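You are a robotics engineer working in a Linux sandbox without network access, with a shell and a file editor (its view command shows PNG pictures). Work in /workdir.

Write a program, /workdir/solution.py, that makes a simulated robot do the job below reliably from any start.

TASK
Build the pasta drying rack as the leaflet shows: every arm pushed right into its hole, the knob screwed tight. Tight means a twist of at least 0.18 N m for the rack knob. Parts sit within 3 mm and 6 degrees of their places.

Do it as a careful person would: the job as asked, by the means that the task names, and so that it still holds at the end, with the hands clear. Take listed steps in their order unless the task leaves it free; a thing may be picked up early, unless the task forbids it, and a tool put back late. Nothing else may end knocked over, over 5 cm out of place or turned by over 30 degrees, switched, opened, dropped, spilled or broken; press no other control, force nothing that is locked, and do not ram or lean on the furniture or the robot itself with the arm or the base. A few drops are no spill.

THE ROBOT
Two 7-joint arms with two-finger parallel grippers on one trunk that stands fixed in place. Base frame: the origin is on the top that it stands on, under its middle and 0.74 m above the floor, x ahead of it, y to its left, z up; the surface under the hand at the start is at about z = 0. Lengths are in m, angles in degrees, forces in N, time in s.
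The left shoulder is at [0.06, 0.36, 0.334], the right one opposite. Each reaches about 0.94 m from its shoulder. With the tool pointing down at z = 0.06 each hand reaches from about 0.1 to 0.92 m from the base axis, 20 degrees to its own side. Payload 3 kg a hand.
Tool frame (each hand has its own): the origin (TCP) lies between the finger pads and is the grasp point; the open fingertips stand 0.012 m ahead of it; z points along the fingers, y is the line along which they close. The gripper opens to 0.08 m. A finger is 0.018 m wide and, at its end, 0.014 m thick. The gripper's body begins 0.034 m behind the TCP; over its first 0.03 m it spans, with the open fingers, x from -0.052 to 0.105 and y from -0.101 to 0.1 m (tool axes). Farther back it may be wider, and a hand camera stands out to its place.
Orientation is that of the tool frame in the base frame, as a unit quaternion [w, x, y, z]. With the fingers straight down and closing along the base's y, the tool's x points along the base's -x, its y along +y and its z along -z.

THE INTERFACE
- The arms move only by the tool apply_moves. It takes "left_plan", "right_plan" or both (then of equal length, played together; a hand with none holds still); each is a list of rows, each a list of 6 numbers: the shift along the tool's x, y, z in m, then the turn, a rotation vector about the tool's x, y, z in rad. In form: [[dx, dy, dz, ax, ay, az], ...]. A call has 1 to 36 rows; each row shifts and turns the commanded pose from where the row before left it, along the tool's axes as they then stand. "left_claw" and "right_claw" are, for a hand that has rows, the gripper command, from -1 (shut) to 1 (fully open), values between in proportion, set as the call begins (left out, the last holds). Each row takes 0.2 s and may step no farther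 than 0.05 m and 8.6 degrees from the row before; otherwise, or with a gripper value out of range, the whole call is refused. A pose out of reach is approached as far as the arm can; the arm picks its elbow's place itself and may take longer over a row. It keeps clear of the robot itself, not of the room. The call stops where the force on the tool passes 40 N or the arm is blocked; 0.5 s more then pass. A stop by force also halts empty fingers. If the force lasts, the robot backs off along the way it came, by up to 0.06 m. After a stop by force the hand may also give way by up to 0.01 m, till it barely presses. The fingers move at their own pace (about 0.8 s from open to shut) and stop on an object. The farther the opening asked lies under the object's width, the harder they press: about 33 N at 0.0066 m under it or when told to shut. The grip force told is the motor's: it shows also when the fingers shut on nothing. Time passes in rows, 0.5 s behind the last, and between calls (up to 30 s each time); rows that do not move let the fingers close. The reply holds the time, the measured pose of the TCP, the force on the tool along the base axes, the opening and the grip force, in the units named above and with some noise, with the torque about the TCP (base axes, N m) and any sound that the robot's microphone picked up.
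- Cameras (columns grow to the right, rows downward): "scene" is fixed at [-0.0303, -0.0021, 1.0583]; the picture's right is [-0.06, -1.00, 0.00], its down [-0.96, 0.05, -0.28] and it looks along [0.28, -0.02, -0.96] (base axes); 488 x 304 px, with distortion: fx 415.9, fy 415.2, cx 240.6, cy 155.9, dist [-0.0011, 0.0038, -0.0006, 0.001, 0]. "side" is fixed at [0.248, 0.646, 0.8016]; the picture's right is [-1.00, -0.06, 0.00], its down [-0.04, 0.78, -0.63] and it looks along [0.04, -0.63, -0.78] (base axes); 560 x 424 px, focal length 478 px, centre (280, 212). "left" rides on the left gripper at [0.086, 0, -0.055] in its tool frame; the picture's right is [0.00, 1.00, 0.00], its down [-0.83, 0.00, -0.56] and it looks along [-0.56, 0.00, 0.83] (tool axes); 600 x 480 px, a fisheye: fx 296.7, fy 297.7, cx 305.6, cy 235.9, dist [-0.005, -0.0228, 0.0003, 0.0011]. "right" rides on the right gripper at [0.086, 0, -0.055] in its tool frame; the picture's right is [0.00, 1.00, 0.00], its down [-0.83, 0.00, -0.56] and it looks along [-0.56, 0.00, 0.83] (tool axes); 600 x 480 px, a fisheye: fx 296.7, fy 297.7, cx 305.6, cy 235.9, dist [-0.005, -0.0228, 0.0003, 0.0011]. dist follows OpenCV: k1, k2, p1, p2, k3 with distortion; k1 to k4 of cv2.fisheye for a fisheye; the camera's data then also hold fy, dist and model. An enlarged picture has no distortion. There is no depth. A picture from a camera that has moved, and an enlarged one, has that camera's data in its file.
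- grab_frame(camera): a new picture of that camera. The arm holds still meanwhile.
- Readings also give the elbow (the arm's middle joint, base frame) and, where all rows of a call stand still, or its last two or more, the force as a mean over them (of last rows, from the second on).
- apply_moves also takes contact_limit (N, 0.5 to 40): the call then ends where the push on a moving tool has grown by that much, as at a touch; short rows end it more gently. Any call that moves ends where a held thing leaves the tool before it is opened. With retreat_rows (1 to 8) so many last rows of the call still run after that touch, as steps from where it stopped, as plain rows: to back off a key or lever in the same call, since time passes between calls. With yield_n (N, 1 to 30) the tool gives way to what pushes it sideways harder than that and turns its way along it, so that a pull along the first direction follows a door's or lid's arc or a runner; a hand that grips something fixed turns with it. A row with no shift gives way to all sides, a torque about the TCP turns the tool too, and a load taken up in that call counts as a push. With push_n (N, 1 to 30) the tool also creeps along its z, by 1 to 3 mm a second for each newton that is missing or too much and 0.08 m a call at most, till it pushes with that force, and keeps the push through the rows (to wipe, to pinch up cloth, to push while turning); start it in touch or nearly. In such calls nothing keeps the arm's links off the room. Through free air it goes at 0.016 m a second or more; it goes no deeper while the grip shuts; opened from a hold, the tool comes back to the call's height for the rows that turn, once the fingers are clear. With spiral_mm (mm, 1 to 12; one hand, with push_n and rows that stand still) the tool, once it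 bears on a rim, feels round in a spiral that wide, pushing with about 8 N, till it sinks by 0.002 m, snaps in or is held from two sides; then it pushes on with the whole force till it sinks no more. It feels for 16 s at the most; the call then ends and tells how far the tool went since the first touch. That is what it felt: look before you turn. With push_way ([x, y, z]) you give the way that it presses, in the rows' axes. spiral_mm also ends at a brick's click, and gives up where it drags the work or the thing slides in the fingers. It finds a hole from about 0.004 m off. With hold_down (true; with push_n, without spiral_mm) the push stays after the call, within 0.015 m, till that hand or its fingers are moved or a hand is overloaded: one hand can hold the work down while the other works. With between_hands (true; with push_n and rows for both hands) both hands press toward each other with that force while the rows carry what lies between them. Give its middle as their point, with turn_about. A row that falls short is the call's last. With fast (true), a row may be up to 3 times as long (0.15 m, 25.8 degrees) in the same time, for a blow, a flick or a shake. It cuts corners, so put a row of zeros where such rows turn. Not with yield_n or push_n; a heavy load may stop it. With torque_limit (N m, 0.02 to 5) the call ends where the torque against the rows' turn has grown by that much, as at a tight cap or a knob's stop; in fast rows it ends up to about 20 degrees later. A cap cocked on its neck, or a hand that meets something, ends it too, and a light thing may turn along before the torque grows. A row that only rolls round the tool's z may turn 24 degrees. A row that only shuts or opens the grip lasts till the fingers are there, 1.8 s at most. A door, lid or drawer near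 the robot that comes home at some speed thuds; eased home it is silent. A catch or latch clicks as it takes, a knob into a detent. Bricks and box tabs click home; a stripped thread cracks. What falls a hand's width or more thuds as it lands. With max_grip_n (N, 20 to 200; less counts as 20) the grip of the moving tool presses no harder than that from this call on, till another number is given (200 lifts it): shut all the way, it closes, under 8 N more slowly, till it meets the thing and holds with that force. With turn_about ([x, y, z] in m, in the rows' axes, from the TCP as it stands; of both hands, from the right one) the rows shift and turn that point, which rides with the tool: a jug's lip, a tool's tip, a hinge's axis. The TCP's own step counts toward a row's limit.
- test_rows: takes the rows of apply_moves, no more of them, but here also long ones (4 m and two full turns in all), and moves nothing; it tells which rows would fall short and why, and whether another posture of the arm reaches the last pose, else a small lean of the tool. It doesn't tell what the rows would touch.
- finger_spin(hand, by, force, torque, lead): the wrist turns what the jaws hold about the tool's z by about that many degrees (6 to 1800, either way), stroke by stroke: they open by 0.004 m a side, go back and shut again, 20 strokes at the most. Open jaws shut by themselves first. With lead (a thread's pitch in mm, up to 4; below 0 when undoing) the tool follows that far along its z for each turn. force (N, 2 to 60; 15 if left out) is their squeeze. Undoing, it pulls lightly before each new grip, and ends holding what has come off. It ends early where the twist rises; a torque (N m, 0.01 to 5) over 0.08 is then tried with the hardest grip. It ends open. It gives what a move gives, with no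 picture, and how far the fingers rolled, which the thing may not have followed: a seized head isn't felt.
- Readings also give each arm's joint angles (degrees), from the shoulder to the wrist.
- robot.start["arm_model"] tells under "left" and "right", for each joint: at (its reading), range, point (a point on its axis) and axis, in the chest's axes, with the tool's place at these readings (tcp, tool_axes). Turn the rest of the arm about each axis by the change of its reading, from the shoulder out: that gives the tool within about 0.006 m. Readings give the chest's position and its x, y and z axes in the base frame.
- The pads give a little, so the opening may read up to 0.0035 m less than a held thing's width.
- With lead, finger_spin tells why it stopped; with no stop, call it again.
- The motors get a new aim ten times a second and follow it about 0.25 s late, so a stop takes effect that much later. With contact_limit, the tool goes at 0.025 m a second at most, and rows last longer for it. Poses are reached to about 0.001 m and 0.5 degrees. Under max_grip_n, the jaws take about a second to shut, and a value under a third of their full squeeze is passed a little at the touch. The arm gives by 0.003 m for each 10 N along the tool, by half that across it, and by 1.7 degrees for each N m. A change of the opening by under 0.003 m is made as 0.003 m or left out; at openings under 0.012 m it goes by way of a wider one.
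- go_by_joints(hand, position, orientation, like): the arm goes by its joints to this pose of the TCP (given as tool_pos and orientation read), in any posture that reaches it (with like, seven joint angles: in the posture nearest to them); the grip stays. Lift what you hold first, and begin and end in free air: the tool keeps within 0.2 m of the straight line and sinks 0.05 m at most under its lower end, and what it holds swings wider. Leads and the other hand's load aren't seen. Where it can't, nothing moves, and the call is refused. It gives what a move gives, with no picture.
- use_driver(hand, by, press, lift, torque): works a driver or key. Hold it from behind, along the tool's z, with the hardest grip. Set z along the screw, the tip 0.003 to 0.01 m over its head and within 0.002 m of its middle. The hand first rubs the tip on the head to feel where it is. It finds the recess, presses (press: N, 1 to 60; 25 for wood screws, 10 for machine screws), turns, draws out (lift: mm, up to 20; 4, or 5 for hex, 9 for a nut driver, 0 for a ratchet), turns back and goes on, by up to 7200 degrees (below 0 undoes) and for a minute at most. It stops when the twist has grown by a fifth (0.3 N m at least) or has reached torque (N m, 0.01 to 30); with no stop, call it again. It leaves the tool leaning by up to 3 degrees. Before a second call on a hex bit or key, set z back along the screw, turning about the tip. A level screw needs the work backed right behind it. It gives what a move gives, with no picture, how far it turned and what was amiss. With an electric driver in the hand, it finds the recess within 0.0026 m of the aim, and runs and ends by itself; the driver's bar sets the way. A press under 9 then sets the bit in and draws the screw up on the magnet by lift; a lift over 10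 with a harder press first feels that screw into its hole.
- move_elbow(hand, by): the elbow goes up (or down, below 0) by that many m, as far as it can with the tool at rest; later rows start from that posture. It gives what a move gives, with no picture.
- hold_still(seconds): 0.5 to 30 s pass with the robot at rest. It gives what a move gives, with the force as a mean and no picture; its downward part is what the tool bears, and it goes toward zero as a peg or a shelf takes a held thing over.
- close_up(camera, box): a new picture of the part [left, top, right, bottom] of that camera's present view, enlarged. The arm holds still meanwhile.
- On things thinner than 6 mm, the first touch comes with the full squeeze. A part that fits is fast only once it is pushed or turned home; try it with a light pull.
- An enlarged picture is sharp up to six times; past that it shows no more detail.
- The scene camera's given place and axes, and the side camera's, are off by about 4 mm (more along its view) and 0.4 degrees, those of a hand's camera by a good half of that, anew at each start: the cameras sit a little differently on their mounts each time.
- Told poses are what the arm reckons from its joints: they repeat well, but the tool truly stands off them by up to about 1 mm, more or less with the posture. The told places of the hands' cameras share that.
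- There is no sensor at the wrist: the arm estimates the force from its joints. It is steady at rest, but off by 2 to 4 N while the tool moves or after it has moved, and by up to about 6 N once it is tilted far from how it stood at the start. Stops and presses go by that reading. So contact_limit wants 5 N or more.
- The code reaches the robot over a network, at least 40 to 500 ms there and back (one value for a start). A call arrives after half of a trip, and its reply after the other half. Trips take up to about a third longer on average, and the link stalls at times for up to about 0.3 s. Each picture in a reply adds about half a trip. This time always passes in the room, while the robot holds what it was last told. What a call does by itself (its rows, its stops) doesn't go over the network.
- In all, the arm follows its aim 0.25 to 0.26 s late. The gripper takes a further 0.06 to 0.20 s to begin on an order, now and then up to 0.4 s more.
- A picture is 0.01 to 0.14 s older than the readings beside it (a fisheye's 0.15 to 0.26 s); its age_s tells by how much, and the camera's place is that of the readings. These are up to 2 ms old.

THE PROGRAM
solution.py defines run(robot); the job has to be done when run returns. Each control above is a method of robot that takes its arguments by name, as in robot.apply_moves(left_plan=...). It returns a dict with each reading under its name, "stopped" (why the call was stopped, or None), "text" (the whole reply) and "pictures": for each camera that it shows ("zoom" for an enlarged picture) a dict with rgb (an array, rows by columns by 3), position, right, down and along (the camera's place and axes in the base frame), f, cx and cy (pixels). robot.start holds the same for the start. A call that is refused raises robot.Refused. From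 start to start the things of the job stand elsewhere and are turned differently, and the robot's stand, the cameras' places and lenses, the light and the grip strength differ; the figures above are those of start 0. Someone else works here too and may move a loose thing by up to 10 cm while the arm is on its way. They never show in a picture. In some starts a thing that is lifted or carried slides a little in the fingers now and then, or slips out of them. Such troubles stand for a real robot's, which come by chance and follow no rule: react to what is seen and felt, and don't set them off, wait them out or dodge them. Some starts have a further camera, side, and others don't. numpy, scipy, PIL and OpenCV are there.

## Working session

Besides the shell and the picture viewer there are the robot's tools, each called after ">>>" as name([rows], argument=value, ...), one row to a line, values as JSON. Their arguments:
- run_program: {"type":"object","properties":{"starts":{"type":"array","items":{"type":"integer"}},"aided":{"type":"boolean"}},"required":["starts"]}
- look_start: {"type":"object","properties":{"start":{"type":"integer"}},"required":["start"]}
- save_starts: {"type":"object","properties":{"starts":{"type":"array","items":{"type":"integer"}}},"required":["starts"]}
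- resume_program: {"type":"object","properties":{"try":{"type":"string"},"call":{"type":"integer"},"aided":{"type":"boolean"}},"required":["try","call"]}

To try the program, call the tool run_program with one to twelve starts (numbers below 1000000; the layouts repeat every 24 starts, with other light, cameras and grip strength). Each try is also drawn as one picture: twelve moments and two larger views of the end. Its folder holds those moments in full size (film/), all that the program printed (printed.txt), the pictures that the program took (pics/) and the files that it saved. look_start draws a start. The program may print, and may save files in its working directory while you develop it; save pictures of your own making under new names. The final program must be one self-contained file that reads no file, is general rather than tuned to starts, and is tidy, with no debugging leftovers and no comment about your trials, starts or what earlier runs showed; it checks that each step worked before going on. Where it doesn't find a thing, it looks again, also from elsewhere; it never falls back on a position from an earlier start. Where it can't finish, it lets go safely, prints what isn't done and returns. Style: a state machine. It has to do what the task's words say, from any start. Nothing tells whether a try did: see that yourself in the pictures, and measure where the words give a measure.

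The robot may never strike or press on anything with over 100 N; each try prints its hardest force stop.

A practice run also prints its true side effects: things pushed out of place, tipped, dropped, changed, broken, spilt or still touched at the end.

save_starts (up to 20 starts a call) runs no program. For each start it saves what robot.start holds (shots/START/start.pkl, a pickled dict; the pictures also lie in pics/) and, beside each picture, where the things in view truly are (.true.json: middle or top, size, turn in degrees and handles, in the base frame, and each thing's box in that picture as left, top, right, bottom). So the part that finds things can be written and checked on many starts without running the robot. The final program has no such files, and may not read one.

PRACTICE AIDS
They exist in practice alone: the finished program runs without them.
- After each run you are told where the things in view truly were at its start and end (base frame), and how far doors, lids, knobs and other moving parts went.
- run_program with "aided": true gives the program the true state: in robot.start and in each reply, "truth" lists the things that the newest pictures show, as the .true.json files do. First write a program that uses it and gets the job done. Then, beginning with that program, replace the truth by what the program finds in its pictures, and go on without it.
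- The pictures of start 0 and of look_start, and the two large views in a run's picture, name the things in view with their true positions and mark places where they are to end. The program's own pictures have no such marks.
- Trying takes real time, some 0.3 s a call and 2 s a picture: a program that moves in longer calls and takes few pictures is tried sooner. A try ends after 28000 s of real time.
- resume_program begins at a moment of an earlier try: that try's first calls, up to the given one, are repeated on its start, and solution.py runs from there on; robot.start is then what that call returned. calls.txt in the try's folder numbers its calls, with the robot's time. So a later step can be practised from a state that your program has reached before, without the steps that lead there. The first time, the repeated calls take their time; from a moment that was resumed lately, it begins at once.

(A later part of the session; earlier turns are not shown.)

```bash
cd /workdir && cat src/90_job.py
```

```text
# ---------------------------------------------------------------- the job


class State(Enum):
    SURVEY = auto()
    FIND_STAND = auto()
    CALIBRATE = auto()
    SEARCH = auto()
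    MOVE_STAND = auto()
    CHOOSE = auto()
    PICK = auto()
    SET_DOWN = auto()
    THREAD = auto()
    INSERT = auto()
    SCREW = auto()
    INSPECT = auto()
    RECOVER = auto()
    FINISH = auto()
    END = auto()


class Job:
    """The state machine: each state is the method of its name, which returns the next state."""

    def __init__(self, robot):
        self.robot, self.body, self.state = robot, Body(robot), State.SURVEY
        self.bench = self.worker = self.chooser = self.errand = self.trouble = self.clue = None
        self.white, self.sited, self.setbacks = {}, False, 0

    def run(self):
        while self.state is not State.END:
            try:
                self.state = getattr(self, self.state.name.lower())()
            except (Setback, self.robot.Refused) as trouble:
                self.trouble, self.setbacks = trouble, self.setbacks + 1
                self.state = State.END if self.state is State.FINISH else State.RECOVER

    def survey(self):
        """Lifts both hands over the table and sees where its edges, the walls and the leaflet are."""
        body = self.body
        for hand, side in zip(HANDS, (1, -1)):
            here = body.pose(hand)
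            body.glide(hand, here.shifted(max(0, SAFE_HEIGHT - here.p[2]) * UP))
            body.glide(hand, pointing_down((0.38, 0.36 * side, 0.42), 0), settle=2)
        pictures = [body.look(hand) for hand in HANDS]
        self.bench = Bench(Room(pictures))
        for picture in pictures:
            self.bench.note_ground(picture)
        self.worker = Worker(body, self.bench)
        self.chooser = Chooser(self.worker)
        return State.FIND_STAND

    def find_stand(self):
        body, bench = self.body, self.bench
        for camera in ("left", "right", "scene"):
            for _, guess in Overhead(body.look(camera), bench.room, 0.003).guesses(ROUND_STAND, [Pose()], 2):
                picture = body.look(camera, Rack(guess).extent())
                fit = Fit([picture], ROUND_STAND, guess, (0.006, 0.006, 0.004, 0.003, 0.003, 0)).search()
                if fit.quality > 0.5:
                    bench.rack = Rack(Pose(flat(fit.pose.p)))
                    return State.CALIBRATE
        raise Setback("the stand is not to be seen")

    def calibrate(self):
        """Looks at the stand from three sides with each hand, to correct its camera and to see how the post is turned."""
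        worker, rack, fits = self.worker, self.bench.rack, []
        for hand in HANDS:
            toward = bearing(rack.pose.p - self.body.arms[hand].shoulder)
            for turn in np.radians([-60, 0, 60]):
                views = stand_views(rack, toward + turn + np.radians([0, -20, 20, -40, 40]))
                worker.travel(worker.plan(hand, views, self.bench.solids()))
                pictures = worker.stand_pictures()
                fit = Fit(pictures, ROUND_STAND, rack.pose, (0.007, 0.007, 0.005, 0.005, 0.005, 0)).search()
                if fit.quality < 0.5:
                    raise StandLost("the stand is not where it was")
                fits.append(fit)
                self.white[hand] = np.median(colours_at(pictures[0], fit.pose(ring(0.06, BASE_HEIGHT, 60)[0])), axis=0)
            self.body.correction[hand] *= mount_error(fits[-3:])
        rack.pose = spun(rack.pose, post_bearing(fits))
        worker.measure_stand()
        return State.SEARCH

    def search(self):
        """Looks over the table, from the clue outward, till no part is missing."""
        worker, bench = self.worker, self.bench
        clue = bench.rack.pose.p if self.clue is None else self.clue
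        spots, last = bench.lookouts(), clue
        while spots and (missing := bench.missing(bench.rack.needs())):
            spot = last = spots.pop(np.argmin([np.linalg.norm(spot - clue) + np.linalg.norm(spot - last) / 2 for spot in spots]))
            standing = sum((arm.foot for arm in self.body.arms.values()), POLE + bench.rack.solids())
            reach = bench.room.holds(spot + ring(0.08, 0, 8)[0]).any() and worker.plan_either(overlooks(spot, standing, worker.rng), bench.solids())
            if reach:
                worker.travel(reach)
                picture = worker.look(spot + ring(0.2, 0, 16)[0])
                picture.blockers += POLE + bench.rack.solids()
                bench.note_ground(picture)
                for part in find_parts(picture, bench.room, USUAL_RESTS, self.white[worker.hand]):
                    bench.note(part)
        if missing := bench.missing(bench.rack.needs()):
            raise Setback(f"no {missing[0].name} is to be found")
        return State.CHOOSE if self.sited else State.MOVE_STAND

    def move_stand(self):
        """Lifts the bare stand by its post to a place near by, if the hands couldn't reach round it where it is."""
        worker, rack = self.worker, self.bench.rack
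        site = self.chooser.better_site()
        if site:
            ways = [grasp(Part(POST, rack.pose), end_grip(POST, spin, 0)) for spin in np.arange(4) * np.pi / 2]
            reach = worker.plan_either(ways, self.bench.solids(bare=True))
            worker.travel(reach, POST.opening)
            hold = reach.way.grip.inverse()
            if worker.feel(worker.measure_stand() * hold) > 0.002:
                raise Setback("the hand met something at the post")
            worker.shut(POST, reach.way.grip)
            self.body.glide(worker.hand, worker.tool.shifted(0.008 * UP), pace=0.004)
            self.body.glide(worker.hand, (site * hold).shifted(0.008 * UP), pace=0.008, contact_limit=10)
            self.body.glide(worker.hand, Pose(flat(worker.tool.p), site.R) * hold, pace=0.003)
            worker.release()
            rack.pose = Pose(flat(worker.tool.p), site.R)
            worker.move(worker.tool.shifted(0.1 * UP), settle=2)
            worker.measure_stand()
        self.sited = True
        return State.CHOOSE

    def choose(self):
        """Picks the next step of the leaflet, or a part that has to be moved out of the way first."""
        bench, rack = self.bench, self.bench.rack
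        if not rack.needs():
            return State.INSPECT
        if bench.missing(rack.needs()):
            return State.SEARCH
        self.errand = self.chooser.clearing()
        if not self.errand and rack.open_holes():
            self.errand = self.chooser.arming()
        elif not self.errand:
            self.errand = self.chooser.stacking(bench.loose(STACK[rack.height])[0], rack)
        if not self.errand:
            raise Setback("the next part can't be reached")
        return State.PICK

    def pick(self):
        """Looks at the part once more from close by, takes it and lifts it."""
        worker, part, way = self.worker, self.errand.part, self.errand.reach.way
        kind, expected = part.kind, way.goal * way.grip
        worker.travel(self.errand.reach, kind.opening)
        spread = (0.004, 0.003, 0.004, 0.02, 0.02, 0) if kind is ARM else (0.003, 0.003, 0.004, 0.1, 0.1, 0)
        fit = worker.measure(Part(kind, expected), spread, worker.hiding(), shape=kind.rough)
        if fit.quality < 0.45:
            self.bench.parts.remove(part)
            raise Setback(f"the {kind.name} is not where it was", expected.p)
        part.pose = fit.pose
        distance, angle = expected.gap(fit.pose)
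        if distance > 0.012 or angle > 0.2:
            return State.CHOOSE
        goal = fit.pose * way.grip.inverse()
        worker.move(goal.shifted(-0.035 * goal.z))
        if worker.feel(goal) > 0.003:
            worker.move(goal.shifted(way.leads[0]))
            raise Setback(f"the hand met something at the {kind.name}")
        self.bench.parts.remove(part)
        worker.shut(kind, worker.tool.inverse() * fit.pose)
        worker.move(goal.shifted(way.leads[0]), pace=0.015, settle=1)
        worker.measure_grip()
        return self.errand.then

    def set_down(self):
        """Stands the held part on a bare spot."""
        worker, kind, grip = self.worker, self.worker.held.kind, self.worker.held.pose
        spot = self.chooser.resting_place(worker.hand, kind)
        if spot is None:
            raise Setback("there is no bare spot")
        ways = [grasp(Part(kind, Pose(spot + (kind.half + 0.004) * UP, rot(spin * UP))), grip) for spin in np.arange(24) * np.pi / 12]
        reach = worker.plan(worker.hand, ways, self.bench.solids())
        worker.travel(reach)
        goal = reach.way.goal * grip * worker.measure_grip().inverse()
        worker.move(goal.shifted(0.015 * UP))
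        worker.feel(goal.shifted(-0.006 * UP))
        part = Part(kind, worker.tool * worker.held.pose, 2.0)
        part.handy = True
        worker.release()
        self.bench.note(part)
        worker.move(reach.way.poses()[0])
        return State.CHOOSE

    def over_post(self):
        """Brings the held part just over the stud, and returns its way down."""
        worker, rack = self.worker, self.bench.rack
        worker.travel(self.chooser.threading(worker.hand, worker.held.pose))
        worker.measure_stand()
        way = min(threadings(rack, worker.measure_grip()), key=lambda way: worker.tool.gap(way.goal)[1])
        worker.aim(way.poses()[-1])
        return way

    def thread(self):
        """Lowers a hub or a spacer onto the post, lets it slide to its seat and sees that it is there."""
        worker, rack = self.worker, self.bench.rack
        kind, way = worker.held.kind, self.over_post()
        if not worker.work_in(way.goal):
            worker.move(way.poses()[-1])
            raise Setback(f"the {kind.name} doesn't go onto the post")
        worker.release()
        worker.move(way.poses()[-1])
        worker.move(way.poses()[0], settle=2)
        seat = rack.seat(rack.height)
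        fit = worker.measure(Part(kind, seat), (0.001, 0.001, 0.003, 0.01, 0.01, 0.04), worker.hiding())
        if fit.quality < 0.5 or abs(fit.pose.p[2] - seat.p[2]) > 0.003:
            raise Setback(f"the {kind.name} is not on its seat")
        rack.height += 1
        return State.CHOOSE

    def measure_hub(self, level):
        worker, seat = self.worker, self.bench.rack.seat(level)
        fit = worker.measure(Part(STACK[level], seat), (0.002, 0.002, 0.0007, 0.003, 0.003, 0.04), worker.hiding(level))
        if fit.quality < 0.5:
            raise StandLost("the rack is not where it was")
        return fit.pose

    def insert(self):
        """Pushes the held arm into its hole till the stand gives way a little, lets go and sees that it is home."""
        worker, rack, hole = self.worker, self.bench.rack, self.errand.hole
        level = hole[0]
        reach = self.chooser.insertion(worker.hand, hole, [(worker.held.pose, 0)])
        worker.travel(reach)
        view, above, before = reach.way.leads
        seat = self.measure_hub(level) * rack.seat(level).inverse() * rack.arm(hole)
        worker.move((seat * worker.held.pose.inverse()).shifted(above), settle=1)
        goal = seat * worker.measure_grip().inverse()
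        worker.move(goal.shifted(before))
        worker.aim(goal.shifted(before))
        worker.feel(goal.shifted(-0.002 * seat.z), 10)
        worker.release()
        worker.move(goal.shifted(0.04 * UP))
        worker.move(goal.shifted(view), settle=2)
        hub = self.measure_hub(level)
        fit = worker.measure(Part(ARM, seat), (0.002, 0.002, 0.003, 0.03, 0.03, 0), worker.hiding())
        if fit.quality < 0.5:
            raise Setback("the arm is not in its hole", seat.p)
        print("out", np.linalg.norm(fit.pose.p - hub.p) - SEATED)
        rack.filled.add(hole)
        return State.CHOOSE

    def screw(self):
        """Sets the knob on the stud and turns it till it is tight."""
        worker, rack = self.worker, self.bench.rack
        way = self.over_post()
        print("left", worker.feel(way.goal, 5), worker.tool.p)
        for _ in range(4):
            self.body.reading = self.robot.finger_spin(hand=worker.hand, by=1800, force=20, torque=0.25, lead=1.25)
            print(self.body.reading["text"][:400], worker.tool.p)
        worker.release()
        worker.move(worker.tool.shifted(0.08 * UP), settle=2)
        rack.height += 1
        return State.CHOOSE

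    def inspect(self):
        return State.FINISH

    def recover(self):
        print(self.trouble)
        return State.FINISH

    def finish(self):
        return State.END


def run(robot):
    Job(robot).run()
```

```bash
cd /workdir && cat src/60_worker.py
```

```text
# ---------------------------------------------------------------- moving and measuring

PARKED = np.radians([-22, -72, 0, 144, 0, 110, -22])
HEADROOM = Obstacles(planes=[(UP, 0.05)])


class Worker:
    """Moves one hand at a time among the things on the bench, and measures them with that hand's camera."""

    def __init__(self, body, bench):
        self.body, self.bench = body, bench
        self.rng = np.random.default_rng(0)
        self.hand = HANDS[0]
        self.held = None  # the part in that hand, with its pose in the tool frame

    @property
    def tool(self):
        return self.body.pose(self.hand)

    def other_arm(self, hand, parked):
        other = other_hand(hand)
        centres, radii = self.body.arms[other].spheres(PARKED if parked else self.body.joints(other), finger_spheres(0.08))
        near = slice(None) if not parked else radii > 0.03
        return Obstacles(rods=[(c, c, r + Space.SELF_MARGIN / 2) for c, r in zip(centres[0, near], radii[near])])

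    def plan(self, hand, ways, solids):
        posture = self.body.joints(hand) if hand == self.hand else PARKED
        return plan(hand, self.body.arms[hand], solids + self.other_arm(hand, True), ways, self.rng, posture)

    def plan_either(self, ways, solids):
        """Plans for the hand that is at work, and for the other as well if that one is free to rest and has it hard."""
        reach = self.plan(self.hand, ways, solids)
        if self.held or (reach and reach.score > 0.5):
            return reach
        return best([reach, self.plan(other_hand(self.hand), ways, solids)])

    def travel(self, reach, opening=None):
        """Takes the hand to the beginning of its way, with the other arm parked."""
        if reach is None:
            raise Setback("out of reach")
        self.park(other_hand(reach.hand))
        self.hand = reach.hand
        beginning = (reach.way.poses() + [reach.way.goal])[0]
        self._route(self.hand, reach.posture, beginning)
        self.move(beginning, settle=2, opening=opening)

    def park(self, hand):
        if np.abs(self.body.joints(hand) - PARKED).max() > 0.2:
            self._route(hand, PARKED, self.body.arms[hand].forward(PARKED))

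    def _route(self, hand, goal, pose):
        arm, here = self.body.arms[hand], self.body.joints(hand)
        riding = finger_spheres(self.body.opening(hand))
        if self.held and hand == self.hand:
            riding = np.vstack([riding, self.held.spheres()])
        space = Space(arm, self.bench.solids() + HEADROOM + self.other_arm(hand, False), riding)
        route = space.route(here, goal, self.rng) or space.route(here, goal, self.rng, 0.008)
        if route is None:
            raise Setback("no free path")
        for corner in route:
            count = int(np.abs((corner - here) / [1, 1, 1, 1, 1.5, 1.5, 2.6]).max()) + 1
            for q in np.linspace(here, corner, count + 1)[1:]:
                try:
                    self.check(self.body.swing(hand, q, pose if np.allclose(q, goal) else arm.forward(q)))
                except self.body.robot.Refused:
                    for step in np.linspace(here, q, 5)[1:]:
                        self.check(self.body.glide(hand, arm.forward(step)))
                here = q

    def check(self, stopped=None):
        """Raises if the held part is gone or the move was stopped."""
        if self.held and not self.grips(self.held.kind):
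            name, self.held = self.held.kind.name, None
            raise Setback(f"the {name} slipped out", self.tool.p)
        if stopped:
            raise Setback(stopped)

    def grips(self, kind):
        return -0.0055 < self.body.opening(self.hand) - 2 * kind.radius < 0.003

    def move(self, pose, **options):
        """Goes straight through free air."""
        for _ in range(2):
            self.check(self.body.glide(self.hand, pose, **options))
            distance, angle = self.tool.gap(pose)
            if distance < 0.003 and angle < 0.04:
                return
        raise Setback("the arm fell short")

    def aim(self, pose):
        """Goes to a pose as exactly as the arm can."""
        self.move(pose, settle=1)
        if self.tool.gap(pose)[0] > 0.0005:
            self.move(pose, settle=1)

    def feel(self, pose, limit=7):
        """Goes slowly toward a pose till it touches something, and tells how much of the way is left."""
        way = unit(pose.p - self.tool.p)
        self.body.glide(self.hand, pose, pace=0.005, contact_limit=limit)
        self.check()
        return float((pose.p - self.tool.p) @ way)

    def grope(self, way):
        """Presses lightly along the way and circles ever wider; tells whether the held part dropped in."""
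        start, across = self.tool.p, axes(way, self.tool.y)
        self.body.nudge(self.hand, [0.0025 * way])
        for radius in (0.001, 0.0015, 0.002, 0.0025):
            circle = ring(radius, 0, 12)[0] @ across.T
            self.check(self.body.nudge(self.hand, [*circle, circle[0], np.zeros(3)]))
            if (self.tool.p - start) @ way > 0.0015:
                return True
        self.body.nudge(self.hand, [-0.0025 * way])
        return False

    def work_in(self, goal, slack=0.002, limit=7):
        """Feels its way to a pose, past the rims that the held part catches on; tells whether it got there."""
        way = unit(goal.p - self.tool.p)
        for _ in range(3):
            if self.feel(goal, limit) < slack:
                return True
            if not self.grope(way):
                return False
            goal = self.tool.shifted(((goal.p - self.tool.p) @ way) * way)
        return False

    def shut(self, kind, grip):
        self.body.jaws(self.hand, 0.0)
        if not self.grips(kind):
            self.body.jaws(self.hand, kind.opening)
            raise Setback(f"the fingers missed the {kind.name}", self.tool.p)
        self.held = Part(kind, grip)

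    def release(self):
        self.body.jaws(self.hand, self.held.kind.opening)
        self.held = None

    def look(self, points=None):
        return self.body.look(self.hand, points)

    def hiding(self, leave_out=None, bare=False):
        """The rack and the held part, as they may block the view."""
        solids = self.bench.rack.solids(bare, leave_out)
        return solids + Part(self.held.kind, self.tool * self.held.pose).solids() if self.held else solids

    def measure(self, part, spread, others=None, picture=None, shape=None):
        """Fits a part that is about where it is thought to be; the spread is along its own axes."""
        picture = picture or self.look(part.extent(0.004 + 2 * max(spread[:3])))
        return Fit([picture], shape or part.kind.shape, part.pose, spread, part.pose.R, others).search()

    def measure_grip(self):
        """Sees how the held part sits in the fingers, which leave it free only to slide and to swivel between them."""
        kind, tool = self.held.kind, self.tool
        part = Part(kind, tool * self.held.pose)
        picture = self.look(part.extent(0.008))
        for scale in (1, 4):
            spread = np.array([0.002 * scale, 0.0006, 0.002 * scale, 0.01, 0.05 * scale, 0.01])
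            fit = Fit([picture], kind.rough, part.pose, spread, tool.R).search()
            if fit.quality > 0.42:
                break
        else:
            raise Setback(f"the {kind.name} can't be made out in the fingers")
        if kind in HUBS:
            pose = spun(fit.pose, best_spin([fit], kind.shape))
            fit = Fit([picture], kind.shape, pose, (0.0005, 0.0005, 0.0005, 0.01, 0.01, 0.04), pose.R).refine()
        self.held.pose = tool.inverse() * fit.pose
        return self.held.pose

    def stand_pictures(self):
        rack = self.bench.rack
        return [self.look(rack.extent()), self.look(ball(rack.pose((POST_TOP - 0.008) * UP), 0.028))]

    def measure_stand(self):
        """Sees where the stand is, to a fraction of a millimetre."""
        rack, pictures = self.bench.rack, self.stand_pictures()
        fit = Fit(pictures, STAND, rack.pose, (0.003, 0.003, 0.0005, 0.001, 0.001, 0), others=self.hiding(bare=True)).search()
        if fit.quality < 0.5:
            raise StandLost("the stand is not where it was")
        rack.pose = Pose(fit.pose.p, axes(UP, fit.pose.x)).shifted(POST_TOP * flat(fit.pose.z))
        return rack.pose
```

```bash
cd /workdir && cat src/42_shape.py src/44_fit.py src/46_kit.py
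```

```text
# ---------------------------------------------------------------- shapes


def ring(radius, height, count):
    """Points round the z axis, with their outward directions."""
    angle = (np.arange(count) + 0.5) * 2 * np.pi / count
    outward = np.column_stack([np.cos(angle), np.sin(angle), np.zeros(count)])
    return radius * outward + height * UP, outward


def crease(points, tangents, face, other_face=None):
    """Points of an edge with its direction and the normals of the faces that meet there."""
    return np.stack(np.broadcast_arrays(points, tangents, face, face if other_face is None else other_face), 1)


def straight(a, b, face, other_face=None):
    count = int(np.clip(np.linalg.norm(b - a) / 0.0012, 3, 24))
    return crease(a + (b - a) * np.linspace(0.1, 0.9, count)[:, None], unit(b - a), face, other_face)


def square(side, height, face):
    corners = [side / 2 ** 0.5 * heading(np.pi / 4 + k * np.pi / 2) + height * UP for k in range(5)]
    return np.vstack([straight(a, b, face) for a, b in zip(corners, corners[1:])])


class Shape:
    """A turned solid. Skins are lines of (radius, height) from the bottom up, and marks are further edges.

    Soft marks, and corners at the heights in 'rounded', show only where they bound the view.
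    """

    def __init__(self, skins, marks=(), soft=(), rounded=(), solid=None, step=0.003):
        self.solid = np.array(solid or skins[0], float)
        self.radius = self.solid[:, 0].max()
        self.bottom, self.top = self.solid[0, 1], self.solid[-1, 1]
        creases, sides = [*marks, *soft], []
        sharp = [np.full(len(mark), k < len(marks)) for k, mark in enumerate(creases)]
        for skin in map(np.array, skins):
            spans = np.diff(skin, axis=0)
            normals = unit(spans[:, ::-1] * (1, -1))
            for (radius, height), a, b in zip(skin[1:], normals, normals[1:]):
                points, out = ring(radius, height, int(np.clip(2 * np.pi * radius / step, 24, 72)))
                creases.append(crease(points, np.cross(UP, out), a[0] * out + a[1] * UP, b[0] * out + b[1] * UP))
                sharp.append(np.full(len(points), height not in rounded))
            for start, span, normal in zip(skin, spans, normals):
                count = int(np.clip(np.linalg.norm(span) / step * 1.5, 1, 40))
                if normal[0] > 0.1:
                    sides += [(*(start + span * (k + 0.5) / count), *normal) for k in range(count)]
        self.creases, self.sharp, self.sides = np.vstack(creases), np.concatenate(sharp), np.array(sides)

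    def outline(self, eye):
        """The points and directions of the edges that are seen from the eye, all in the shape's frame."""
        points, tangents, faces = self.creases[:, 0], self.creases[:, 1], self.creases[:, 2:]
        facing = np.einsum("nkj,nj->nk", faces, unit(eye - points))
        shown = np.where(self.sharp, facing.max(1) > 0.08, facing.prod(1) < 0)
        points, tangents = [points[shown]], [tangents[shown]]
        radius, height, out, up = self.sides.T
        cosine = (out * radius + up * (height - eye[2])) / (out * np.hypot(eye[0], eye[1]) + 1e-12)
        radius, height, out, up, cosine = np.array([radius, height, out, up, cosine])[:, np.abs(cosine) < 0.98, None]
        for side in (-1, 1):
            angle = bearing(eye) + side * np.arccos(cosine)
            outward = np.hstack([np.cos(angle), np.sin(angle), 0 * angle])
            points.append(radius * outward + height * UP)
            tangents.append(out * UP - up * outward)
        points, tangents = np.vstack(points), np.vstack(tangents)
        way = unit(eye - points)
        ray = points[:, None] + way[:, None] * np.geomspace(0.002, self.top - self.bottom, 24)[:, None]
        bulk = np.interp(ray[..., 2], self.solid[:, 1], self.solid[:, 0], left=0, right=0)
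        free = (np.hypot(ray[..., 0], ray[..., 1]) >= bulk - 0.0004).all(1) & (np.abs((way * tangents).sum(1)) < 0.97)
        return points[free], tangents[free]


def bevelled(r, h, low, high):
    """The skin of a cylinder with a bevel at each end."""
    return [(0, -h), (r - low, -h), (r, low - h), (r, h - high), (r - high, h), (0, h)]


def side_hole(angle):
    """The rim of a hub's side hole."""
    across, height, _ = ring(HOLE_RIM, 0, 28)[0].T
    depth = np.sqrt(HUB_RADIUS ** 2 - across ** 2)
    turn = rot(angle * UP).T
    points = np.column_stack([depth, across, height]) @ turn
    tangents = unit(np.column_stack([across * height / depth, -height, across])) @ turn
    return crease(points, tangents, unit(points * (1, 1, 0)))


def hub_shape(twist=None, square_hole=True):
    """A hub, with its square hole along the axes and its side holes at a twist to it; without a twist, plain."""
    r, h, marks = HUB_RADIUS, HUB_HEIGHT / 2, []
    if twist is not None:
        marks = [side_hole(twist + k * np.pi / 2) for k in range(4)] + [square(HUB_SQUARE, h, UP)] * square_hole
    return Shape([bevelled(r, h, 0.0008, 0.003)], marks, rounded=[-h, 0.0008 - h])


def stand_shape(post=True):
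    body = [(0, 0), (BASE_RADIUS, 0), (BASE_RADIUS, BASE_HEIGHT - 0.0025), (BASE_RADIUS - 0.002, BASE_HEIGHT),
            (0.0199, BASE_HEIGHT), (0.016, SEAT_HEIGHT), (0.005, SEAT_HEIGHT)]
    stud = [(0.004, POST_TOP), (0.004, STUD_TOP - 0.0014), (0.003, STUD_TOP), (0, STUD_TOP)]
    edges = []
    for angle in np.arange(4) * np.pi / 2:
        for side in (-1, 1):
            corner = POST_SIDE / 2 * heading(angle) + side * (POST_SIDE / 2 - POST_BEVEL) * heading(angle + np.pi / 2)
            edges.append(straight(corner + (SEAT_HEIGHT + 0.04) * UP, corner + POST_TOP * UP,
                                  heading(angle), heading(angle + side * np.pi / 4)))
    return Shape([body, stud], soft=edges * post, solid=body + [(0.005, POST_TOP)] + stud)


def spacer_shape():
    r, h, b = SPACER_RADIUS, SPACER_HEIGHT / 2, SPACER_BORE
    bores = [crease(points, np.cross(UP, out), side * UP) for side in (-1, 1)
             for points, out in (ring(b + 0.001, side * h, 24), ring(b, side * (h - 0.001), 24))]
    return Shape([bevelled(r, h, 0.0007, 0.0007)], bores, rounded=[0.0007 - h, h - 0.0007], step=0.002)


def dowel_shape():
    h = DOWEL_LENGTH / 2
    return Shape([bevelled(DOWEL_RADIUS, h, 0.0015, 0.0015)], rounded=[0.0015 - h, h - 0.0015])


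def knob_shape():
    r, h = KNOB_RADIUS, KNOB_HEIGHT / 2
    skin = [(0, -h), (0.014, -h), (0.014, -0.005), (r, 0), (r, 0.011), (0.012, h), (0, h)]
    return Shape([skin], rounded=[0, 0.011], step=0.002)
# ---------------------------------------------------------------- fitting shapes to pictures


class Trace:
    """A shape's outline in one picture, and how it moves with small shifts and turns along the given axes."""

    def __init__(self, picture, shape, pose, along, others):
        points, tangents = shape.outline(pose.inverse()(picture.frame.p))
        points, tangents = pose(points), tangents @ pose.R.T
        self.total = len(points)
        seen = picture.shows(points, others)
        points, tangents = points[seen], tangents[seen]
        self.picture, self.points, self.pixels = picture, points, picture.project(points)
        slope = np.stack([picture.project(points + step) - self.pixels for step in 1e-5 * np.eye(3)], -1) / 1e-5
        self.normals = unit(np.einsum("nij,nj->ni", slope, tangents)[:, ::-1] * (1, -1) + 1e-12)
        lever = np.stack([np.cross(axis, points - pose.p) for axis in along.T], -1)
        self.motion = np.concatenate([slope @ along, slope @ lever], 2)
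        self.across = np.einsum("ni,nik->nk", self.normals, self.motion)


class Fit:
    """Finds the pose of a shape near a guess; spread is the guess's doubt in shift and turn along the axes."""

    def __init__(self, pictures, shape, guess, spread, along=None, others=None):
        self.pictures, self.shape, self.others = pictures, shape, others
        self.guess = self.pose = guess
        self.spread = np.maximum(spread, 1e-6)
        self.along = np.eye(3) if along is None else along
        self.quality = self.ends = self.seen = 0.0

    def _traces(self):
        traces = [Trace(picture, self.shape, self.pose, self.along, self.others) for picture in self.pictures]
        return [trace for trace in traces if len(trace.points) >= 8]

    def offset(self):
        return np.concatenate([(self.pose.p - self.guess.p) @ self.along, rotvec(self.pose.R @ self.guess.R.T) @ self.along])

    def _step(self, step):
        self.pose = self.pose.turned(self.along @ step[3:]).shifted(self.along @ step[:3])

    def search(self, count=1500):
        """A population of poses climbs onto the edges, first blurred and then ever sharper."""
        rng = np.random.default_rng(0)
        for doubt in (1.0, 0.3):
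            traces = self._traces()
            if not traces:
                break
            motion = np.vstack([trace.across for trace in traces])
            stiffness = motion.T @ motion / len(motion)
            reach = doubt * np.sqrt(np.trace(stiffness * np.outer(self.spread, self.spread)))
            offset, steps = self.offset(), rng.normal(size=(count, 6)) * self.spread * doubt
            steps[0] = 0
            for blur in [b for b in (8, 8, 5, 5, 3) if b < reach / 3] + [3, 2, 2, 1.3]:
                score = np.hstack([self._support(trace, steps, blur) for trace in traces]).mean(1)
                score -= 0.004 * (((steps + offset) / self.spread) ** 2).sum(1)
                best = steps[np.argsort(-score)[:count // 12]]
                jitter = np.linalg.cholesky(np.linalg.inv(4 * stiffness / blur ** 2 + np.diag(4 / self.spread ** 2)))
                steps = np.vstack([best, np.repeat(best, 11, 0) + rng.normal(size=(11 * len(best), 6)) @ jitter.T])
            self._step(best[0])
        return self.refine()

    @staticmethod
    def _support(trace, steps, blur):
        some = slice(None, None, len(trace.points) // 120 + 1)
        pixels = trace.pixels[some] + (steps @ trace.motion[some].reshape(-1, 6).T).reshape(len(steps), -1, 2)
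        return trace.picture.edges.support(pixels, trace.normals[some], blur)

    def refine(self):
        """Draws the outline onto the nearest edges; quality is the share of it that then lies on one."""
        for reach in (4, 3, 2, 2):
            traces = self._traces()
            if not traces:
                self.quality = self.ends = self.seen = 0.0
                break
            found = [trace.picture.edges.nearest(trace.pixels, trace.normals, reach) for trace in traces]
            miss, clear = np.hstack(found)
            motion, step = np.vstack([trace.across for trace in traces]), np.zeros(6)
            for _ in range(4):
                weight = clear / (1 + ((miss - motion @ step) / (0.4 * reach)) ** 2) ** 2 / 2
                matrix = motion.T @ (motion * weight[:, None]) + np.diag(self.spread ** -2.0)
                step = np.linalg.solve(matrix, motion.T @ (weight * miss) - self.offset() / self.spread ** 2)
            self._step(step)
            hits = clear / (1 + ((miss - motion @ step) / 1.5) ** 4)
            height = (np.vstack([trace.points for trace in traces]) - self.pose.p) @ self.pose.z
            self.quality = float(hits.mean())
            self.ends = min(np.mean(hits[end]) if end.any() else 0.0
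                            for end in (height < self.shape.bottom + 0.002, height > self.shape.top - 0.002))
            self.seen = max(len(trace.points) / trace.total for trace in traces)
            self.covariance = np.linalg.inv(matrix)
        return self

    def rate(self, blur=1.3):
        """How well the outline lies on edges just as it stands."""
        traces = self._traces()
        return float(np.hstack([self._support(t, np.zeros((1, 6)), blur) for t in traces]).mean()) if traces else 0.0


def best_spin(fits, shape):
    """The bearing of a shape with four like sides that suits best where these fits have found its round form."""
    def rate(angle):
        return sum(Fit(fit.pictures, shape, spun(fit.pose, angle), np.zeros(6), others=fit.others).rate(2) for fit in fits)

    return max(np.radians(np.arange(0, 90, 2.5)), key=rate)


def spun(pose, angle):
    """The pose turned about its own axis, so that its x has this bearing."""
    return Pose(pose.p, axes(pose.z, heading(angle)))


def post_bearing(fits):
    """How the square post is turned, from fits of the stand's round form in several views."""
    rough, doubt = best_spin(fits, STAND), (0.0003, 0.0003, 0.0003, 0.001, 0.001, 0.05)
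    fits = [Fit(fit.pictures, STAND, spun(fit.pose, rough), doubt).refine() for fit in fits]
    return rough + np.average([fit.offset()[5] for fit in fits], weights=[1 / fit.covariance[5, 5] for fit in fits])


def mount_error(fits):
    """The error of a hand camera's mount, from free fits of the stand, which truly stands upright on the table."""
    rows = [np.eye(6, 8) / np.array([0.0015, 0.0015, 0.005, 0.004, 0.004, 0.004])[:, None]]
    misses = [np.zeros(6)]
    for fit in fits:
        camera = fit.pictures[0].frame
        lever = np.cross(camera.R.T, fit.pose.p - camera.p).T
        effect = np.block([[camera.R, lever], [np.zeros((3, 3)), camera.R]])[:5]
        arm_error = effect @ np.diag([0.0003 ** 2] * 3 + [0.0008 ** 2] * 3) @ effect.T
        weight = np.linalg.inv(np.linalg.cholesky(fit.covariance[:5, :5] + arm_error))
        rows.append(weight @ np.hstack([effect, -np.eye(5, 2)]))
        misses.append(-weight @ np.concatenate([fit.pose.p - flat(fits[0].pose.p), np.cross(UP, fit.pose.z)[:2]]))
    error = np.linalg.lstsq(np.vstack(rows), np.concatenate(misses), rcond=None)[0]
    return Pose(error[:3], rot(error[3:6]))
# ---------------------------------------------------------------- the kit


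class Kind:
    """A kind of part: its shape, the height along its axis where it is best gripped, and its side holes' twist."""

    def __init__(self, name, shape, grip_height=0.0, twist=None):
        self.name, self.shape, self.grip_height, self.twist = name, shape, grip_height, twist
        self.rough = shape if twist is None else hub_shape()
        self.radius, self.half = shape.radius, shape.top
        self.opening = min(2 * self.radius + 0.016, 0.08)


GREEN, WHITE, RED = HUBS = [Kind(f"{colour} hub", hub_shape(twist), 0.009, twist) for colour, twist in
                            (("green", 0.0), ("white", np.radians(30)), ("red", np.radians(60)))]
SPACER = Kind("spacer", spacer_shape(), 0.011)
KNOB = Kind("knob", knob_shape(), 0.008)
ARM = Kind("arm", dowel_shape())
STAND, ROUND_STAND = stand_shape(), stand_shape(post=False)
POST = Kind("stand", Shape([[(0, 0.2), (POST_SIDE / 2, 0.2), (POST_SIDE / 2, POST_TOP), (0, POST_TOP)]]), 0.262)
STACK = [GREEN, SPACER, WHITE, SPACER, RED, KNOB]
SEATED = HUB_RADIUS - HOLE_DEPTH + DOWEL_LENGTH / 2


class Part:
    """A part and where it is; its z is its axis."""

    def __init__(self, kind, pose, quality=1.0):
        self.kind, self.pose, self.quality = kind, pose, quality
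        self.handy = False  # whether it is known to lie where it can be taken when its turn comes

    def solids(self):
        if self.kind is ARM:
            reach = (ARM.half - 0.003) * self.pose.z
            return Obstacles(rods=[(self.pose.p - reach, self.pose.p + reach, ARM.radius)])
        return Obstacles(drums=[(self.pose, self.kind.radius, self.kind.half)])

    def spheres(self):
        """Spheres (x, y, z, radius) that cover the part."""
        kind = self.kind
        if kind is ARM:
            points, radius = np.linspace(-1, 1, 13)[:, None] * (kind.half - 0.004) * UP, 0.0075
        else:
            radius = min(kind.half, 0.011)
            points = np.vstack([ring(kind.radius - radius, z, 6)[0] for z in {radius - kind.half, kind.half - radius}])
        return np.column_stack([self.pose(points), np.full(len(points), radius)])

    def extent(self, margin=0.0):
        """Points that span the part."""
        spheres = self.spheres()
        return np.vstack([ball(sphere[:3], sphere[3] + margin) for sphere in spheres])

    def overlaps(self, other):
        """Whether the two are at one place as seen from above; arms may lie across each other."""
        if self.kind is other.kind is ARM and abs(self.pose.z @ other.pose.z) < 0.98:
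            return False
        spheres = self.spheres()
        points = spheres[:, :3] + (other.pose.p[2] - self.pose.p[2]) * UP
        return bool((other.solids().distance(points) < spheres[:, 3] - 0.004).any())

    @property
    def tilt(self):
        return between(self.pose.z, UP)


class Rack:
    """The stand with so many parts of the stack on its post, and the holes (level, number) that have their arms."""

    def __init__(self, pose, height=0, filled=()):
        self.pose, self.height, self.filled = pose, height, set(filled)

    def seat(self, level):
        below = sum(2 * kind.half for kind in STACK[:level])
        return self.pose * Pose((SEAT_HEIGHT + below + STACK[level].half) * UP)

    def arm(self, hole):
        """The pose of the arm in a hole, its z outward."""
        level, number = hole
        outward = heading(STACK[level].twist + number * np.pi / 2)
        return self.seat(level) * Pose(SEATED * outward, axes(outward, UP))

    def holes(self, below=len(STACK)):
        return [(level, number) for level in range(below) if STACK[level] in HUBS for number in range(4)]

    def open_holes(self):
        return [hole for hole in self.holes(self.height) if hole not in self.filled]

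    def before(self, level):
        """The rack as it will be when that level is to go on."""
        return Rack(self.pose, level, self.holes(level))

    def extent(self):
        """Points that span the stand."""
        return self.pose(np.vstack([ring(BASE_RADIUS + 0.012, BASE_HEIGHT / 2, 12)[0], ball(STUD_TOP * UP, 0.012)]))

    def needs(self):
        return STACK[self.height:] + [ARM] * (len(self.holes()) - len(self.filled))

    def solids(self, bare=False, leave_out=None):
        """The rack's solids; bare leaves out the stand itself."""
        pose, solids = self.pose, Obstacles()
        if not bare:
            solids = Obstacles(rods=[(pose(SEAT_HEIGHT * UP), pose((STUD_TOP - 0.005) * UP), 0.005)], drums=[
                (pose * Pose(BASE_HEIGHT / 2 * UP), BASE_RADIUS, BASE_HEIGHT / 2),
                (pose * Pose(SEAT_HEIGHT / 2 * UP), 0.018, SEAT_HEIGHT / 2)])
        for level in set(range(self.height)) - {leave_out}:
            solids += Part(STACK[level], self.seat(level)).solids()
        for hole in self.filled - {leave_out}:
            solids += Part(ARM, self.arm(hole).shifted(-0.002 * UP)).solids()
        return solids
```

```bash
cd /workdir && cat src/52_plan.py src/54_bench.py src/70_choose.py
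```

```text
# ---------------------------------------------------------------- planning approaches


class Way:
    """An approach at a fixed orientation: the tool passes the leads (offsets from the goal) and ends at the goal.

    Fine holds the spheres of the fingers and their load, which may pass closer to things than the hand's body.
    """

    def __init__(self, goal, leads, fine, cost=0.0, grip=None):
        self.goal, self.leads, self.fine, self.cost, self.grip = goal, leads, fine, cost, grip

    def poses(self):
        return [self.goal.shifted(lead) for lead in self.leads]

    def points(self):
        """Places of the tool from the goal outward."""
        corners = [np.zeros(3)] + self.leads[::-1]
        steps = [np.linspace(a, b, 4)[1:] for a, b in zip(corners, corners[1:])]
        return self.goal.p + np.vstack([corners[0]] + steps)


class Reach:
    """A way that a hand can go, with its posture at the way's beginning; the score tells how easily."""

    def __init__(self, hand, way, posture, score):
        self.hand, self.way, self.posture, self.score = hand, way, posture, score


def best(reaches):
    return max(filter(None, reaches), key=lambda reach: reach.score, default=None)


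def ease(gap):
    """The worth of a gap to the obstacles: none when it is too tight, and 1 when it is ample."""
    return np.where(gap < 0.004, -np.inf, np.minimum(gap / 0.03, 1))


def plan(hand, arm, obstacles, ways, rng, posture=None):
    """The best of the ways for this arm, if it can go any; near the given posture if there is one."""
    R, points = np.array([way.goal.R for way in ways]), np.array([way.points() for way in ways])
    cost = np.array([way.cost for way in ways])

    def gap(spheres):
        centres = points[:, :, None] + np.einsum("nij,nkj->nki", R, spheres[..., :3])[:, None]
        return ((obstacles + arm.foot).distance(centres) - spheres[:, None, :, 3]).min((1, 2))

    worth = ease(np.minimum(gap(np.array([arm.hand] * len(ways))), 5 * gap(np.array([way.fine for way in ways])) + 0.01))
    order = [k for k in np.argsort(cost - worth, kind="stable") if np.isfinite(worth[k])]
    found, space = None, Space(arm, obstacles)
    for first in range(0, len(order), 16):
        if found and found.score > (worth - cost)[order[first]] - 0.15:
            break
        batch = np.repeat(order[first:first + 16], 12 if len(order) > 4 else 40)
        paths, reached = arm.follow(R[batch], points[batch], arm.seeds(points[batch, 0], rng))
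        batch, paths = batch[reached], paths[reached]
        if len(batch):
            links = space.clearance(paths[:, ::3].reshape(-1, 7)).reshape(len(batch), -1).min(1)
            score = np.minimum(worth[batch], ease(links)) - cost[batch] - arm.strain(paths).max(1)
            if posture is not None:
                score -= 0.03 * np.linalg.norm(paths[:, -1] - posture, axis=1)
            k = np.argmax(score)
            if np.isfinite(score[k]):
                found = best([found, Reach(hand, ways[batch[k]], paths[k, -1], score[k])])
    return found


def load_spheres(kind, grip):
    """Spheres round the fingers, a little open, and round the part that they hold."""
    return np.vstack([finger_spheres(kind.opening), Part(kind, grip).spheres()])


def end_grip(kind, spin, lean):
    """Where a round part sits in the tool when it is taken from its top, the tool leaning from its axis."""
    return pointing_down(kind.grip_height * UP, spin, lean).inverse()


def side_grip(shift, lean):
    """Where an arm sits in the tool, its z toward the camera, when it is taken that far along it from its middle."""
    return Pose(-shift * np.array([1, 0, 0]) + 0.004 * UP, axes(heading(0), -UP)).turned((0, lean, 0), 0.004 * UP)


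def grasp(part, grip, cost=0.0):
    """The way to take a part with this grip."""
    goal = part.pose * grip.inverse()
    return Way(goal, [-0.075 * goal.z], finger_spheres(part.kind.opening), cost, grip)


def round_grasps(part, leans):
    return [grasp(part, end_grip(part.kind, spin, lean), 0.7 * abs(lean))
            for lean in leans for spin in np.arange(24) * np.pi / 12]


def arm_grasps(part, grips):
    """Ways to take a lying arm, from either end, with each (grip, cost)."""
    return [grasp(Part(ARM, Pose(part.pose.p, axes(end * part.pose.z, UP))), grip, cost)
            for end in (-1, 1) for grip, cost in grips]


ARM_GRIPS = [(side_grip(shift, np.radians(lean)), 8 * abs(shift) + 0.012 * abs(lean))
             for shift in (0, -0.018, 0.018) for lean in (0, -20, 20)]


def sight(goal, target, seen_at):
    """The lead from which the target is seen at this place in the tool frame."""
    return target - goal(seen_at)


def insertions(rack, hole, grips):
    """Ways to bring an arm in front of its hole; they begin above and aside, where the hub is in view."""
    seat, ways = rack.arm(hole), []
    for grip, cost in grips:
        goal = seat * grip.inverse()
        before = (HOLE_DEPTH + 0.006) * seat.z
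        for side in (-1, 1):
            leads = [before + 0.13 * UP + side * 0.06 * seat.y, before + 0.04 * UP, before]
            ways.append(Way(goal, leads, load_spheres(ARM, grip), cost, grip))
    return ways


def threadings(rack, grip):
    """Ways to lower the next part of the stack onto the post, as far as the hand can go with it."""
    kind, seat, ways = STACK[rack.height], rack.seat(rack.height), []
    for spin in np.arange(0, 2 * np.pi, np.pi / (2 if kind in HUBS else 12)):
        goal = seat.turned(spin * UP) * grip.inverse()
        goal = goal.shifted(max(0, STUD_TOP - 0.024 - goal.p[2]) * UP)
        above = (STUD_TOP + 0.005 + kind.half - (goal * grip).p[2]) * UP
        view = sight(goal, rack.pose(POST_TOP * UP), 0.09 * UP)
        ways.append(Way(goal, [view, above], finger_spheres(kind.opening), 0.0, grip))
    return ways


def overlooks(spot, solids, rng):
    """Ways to hold the camera well above a spot, looking down at it past the solids."""
    ways, round_about = [], spot + np.vstack([ring(0.05, 0, 6)[0], ring(0.12, 0, 12)[0]])
    for facing in np.arange(8) * np.pi / 4:
        for back in (-0.12, 0.0, 0.12):
            goal = pointing_down(spot + 0.37 * UP + (0.05 - back) * heading(facing), facing, 2.3 * back - 0.5)
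            hidden = solids.blocks(round_about, goal((0.086, 0, -0.055))).mean()
            ways.append(Way(goal, [], finger_spheres(0.08), 2 * abs(back) + 2 * hidden + rng.uniform(0, 0.2)))
    return ways


def stand_views(rack, facings):
    """Ways to hold the hand over the post, its camera turned to one of the facings; the first is preferred."""
    return [Way(pointing_down(rack.pose.p + SAFE_HEIGHT * UP, facing), [], finger_spheres(0.08), abs(wrap(facing - facings[0])) / 2)
            for facing in facings]
# ---------------------------------------------------------------- what is on the table


class Bench:
    """What is known of the table: the room, the rack, the loose parts, and where the ground is bare."""

    PITCH = 0.004

    def __init__(self, room):
        self.room, self.rack, self.parts = room, None, []
        self.grid = level_grid((0.08, room.right), (room.front, room.left), self.PITCH, 0.004)
        self.bare = np.zeros(self.grid.shape[:2], bool)

    def solids(self, rack=None, leave_out=None, bare=False):
        """Everything in the way, but for one loose part or one place on the rack."""
        rack = rack or self.rack
        unknown = Obstacles(boxes=[(Pose((0.4, 0, 0)), np.array([0.23, 0.6, STUD_TOP]))])
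        solids = self.room.solids + (rack.solids(bare, leave_out) if rack else unknown)
        return sum((part.solids() for part in self.parts if part is not leave_out), solids)

    def loose(self, kind):
        """The loose parts of a kind, the nearest to the rack first."""
        parts = [part for part in self.parts if part.kind is kind]
        return sorted(parts, key=lambda part: np.linalg.norm(part.pose.p - self.rack.pose.p))

    def missing(self, kinds):
        return [kind for kind in dict.fromkeys(kinds) if len(self.loose(kind)) < kinds.count(kind)]

    def note(self, part):
        """Takes a found part in, unless a better one is known at its place."""
        rivals = [other for other in self.parts if part.overlaps(other)]
        if all(other.quality < part.quality for other in rivals):
            self.parts = [other for other in self.parts if other not in rivals] + [part]

    def note_ground(self, picture):
        """Marks where the picture shows an even colour, and so neither a thing nor the edge of a mat."""
        seen = picture.shows(self.grid.reshape(-1, 3)).reshape(self.bare.shape)
        seen = cv2.erode(seen.astype(np.uint8), np.ones((5, 5))) > 0
        tone = warmth(sample(smooth(picture.rgb.astype(np.float32), 2), picture.project(self.grid)))
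        even = cv2.morphologyEx(tone, cv2.MORPH_GRADIENT, np.ones((3, 3))) < 0.2
        self.bare[seen] = even[seen]

    def free_spots(self, radius, vacated=None):
        """Places with bare ground this far round them; the ground under a thing that will be moved counts as bare."""
        free = self.bare & self.room.holds(self.grid)
        for part in self.parts:
            free &= part.solids().distance(self.grid * (1, 1, 0) + part.pose.p[2] * UP) > 0.005
        if vacated is not None:
            free |= vacated.distance(self.grid) < 0.012
        room = cv2.distanceTransform(np.pad(free, 1).astype(np.uint8), cv2.DIST_L2, 5)[1:-1, 1:-1] * self.PITCH
        return self.grid[::4, ::4][room[::4, ::4] > radius] * (1, 1, 0)

    def lookouts(self):
        """Places over which to look, so that all the table is seen."""
        spots = level_grid((0.1, self.room.right + 0.15), (self.room.front - 0.1, self.room.left), 0.19, 0.02)
        return list(spots.reshape(-1, 3))
# ---------------------------------------------------------------- choosing what to do

LEANS = np.radians([0, -20, 20, -35, -50])


class Errand:
    """A part to take by this reach, the state that puts it away, and the hole that it is for, if any."""

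    def __init__(self, part, reach, then, score, hole=None):
        self.part, self.reach, self.then, self.score, self.hole = part, reach, then, score, hole


def worth(option):
    return option.score if option else -2.0


class Chooser:
    """Works out which hand does what, and what has to be moved first so that every step can be reached."""

    def __init__(self, worker):
        self.worker, self.bench = worker, worker.bench

    def insertion(self, hand, hole, grips=ARM_GRIPS, rack=None):
        rack = rack or self.bench.rack
        return self.worker.plan(hand, insertions(rack, hole, grips), self.bench.solids(rack, hole[0]))

    def threading(self, hand, grip, rack=None):
        rack = rack or self.bench.rack
        return self.worker.plan(hand, threadings(rack, grip), self.bench.solids(rack, bare=True))

    def hardest_hole(self, pose):
        """How easy the hardest of all holes would be to fill with the stand at this pose."""
        scores = []
        for hole in Rack(pose).holes():
            rack = Rack(pose, hole[0] + 1, set(Rack(pose).holes(hole[0] + 1)) - {hole})
            left = worth(self.insertion(HANDS[0], hole, rack=rack))
            scores.append(left if left > 0.3 else max(left, worth(self.insertion(HANDS[1], hole, rack=rack))))
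        return min(scores)

    def better_site(self):
        """A pose near by for the bare stand, if there is too little room round it where it is."""
        bench, here = self.bench, self.bench.rack.pose
        score, site = self.hardest_hole(here), None
        if score > 0:
            return None
        fixed = sum((arm.foot for arm in self.worker.body.arms.values()), bench.room.solids)
        spots = bench.free_spots(BASE_RADIUS + 0.006, bench.rack.solids())
        merit = 3 * np.minimum(fixed.distance(spots + 0.26 * UP), 0.235) - np.linalg.norm(spots - here.p, axis=1)
        for spot in spots[np.argsort(-merit)[:5]]:
            there = self.hardest_hole(Pose(spot, here.R))
            if there > score + 0.2:
                score, site = there, Pose(spot, here.R)
            if score > 0.2:
                break
        return site

    def stacking(self, part, rack):
        """The errand that puts a part on the post of this rack."""
        errands = []
        for hand in HANDS:
            take = self.worker.plan(hand, round_grasps(part, LEANS[:1 if part.kind is KNOB else 3]), self.bench.solids(rack, part))
            put = take and self.threading(hand, take.way.grip, rack)
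            if put:
                then = State.SCREW if part.kind is KNOB else State.THREAD
                errands.append(Errand(part, take, then, take.score + min(put.score - 0.5, 0)))
        return best(errands)

    def clearing(self):
        """The errand that moves a part from where it could hardly be taken when its turn comes, if there is one."""
        rack = self.bench.rack
        for level in range(rack.height, len(STACK)):
            kind = STACK[level]
            parts = self.bench.loose(kind)[STACK[rack.height:level].count(kind):]
            if not parts or parts[0].handy:
                continue
            part = parts[0]
            later = worth(self.stacking(part, rack.before(level)))
            if later < 0.2:
                now = self.worker.plan_either(round_grasps(part, LEANS), self.bench.solids(leave_out=part))
                if worth(now) > later + 0.3:
                    return Errand(part, now, State.SET_DOWN, now.score)
            part.handy = True
        return None

    def resting_place(self, hand, kind):
        """A bare spot from which this hand can easily take a part, even beside the finished rack."""
        bench, rack = self.bench, self.bench.rack.before(len(STACK) - 1)
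        spots = bench.free_spots(kind.radius + 0.014)
        solids = sum((arm.foot for arm in self.worker.body.arms.values()), bench.solids(rack))
        span = np.linalg.norm(spots - flat(self.worker.body.arms[hand].shoulder), axis=1)
        merit = 3 * np.minimum(solids.distance(spots + 0.17 * UP), 0.14) - np.abs(span - 0.45) / 3
        ways = [grasp(Part(kind, Pose(spot + (kind.half + 0.004) * UP)), end_grip(kind, spin, 0), 0.01 * rank)
                for rank, spot in enumerate(spots[np.argsort(-merit)[:30]]) for spin in np.arange(6) * np.pi / 3]
        reach = ways and self.worker.plan(hand, ways, bench.solids(rack))
        return flat(reach.way.goal.p) if reach else None

    def arming(self):
        """The errand that brings an arm to an open hole: the arms near the rack go first, each by its easier hand."""
        holes = self.bench.rack.open_holes()
        puts = {(hand, hole): self.insertion(hand, hole) for hand in HANDS for hole in holes}
        found = None
        for rank, part in enumerate(self.bench.loose(ARM)):
            solids = self.bench.solids(leave_out=part)
            for hand in HANDS:
                hole = max(holes, key=lambda hole: min(worth(puts[hand, hole]), 0.4) - worth(puts[other_hand(hand), hole]) / 3)
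                put = puts[hand, hole]
                take = put and self.worker.plan(hand, arm_grasps(part, [(put.way.grip, 0)]), solids)
                if put and worth(take) < 0.2:
                    take = self.worker.plan(hand, arm_grasps(part, ARM_GRIPS), solids)
                    put = take and self.insertion(hand, hole, [(take.way.grip, 0)])
                if take and put:
                    score = min(take.score, put.score) + (take.score + put.score) / 4 - 0.1 * rank
                    found = best([found, Errand(part, take, State.INSERT, score, hole)])
            if worth(found) > 0.35 - 0.1 * rank:
                break
        return found
```

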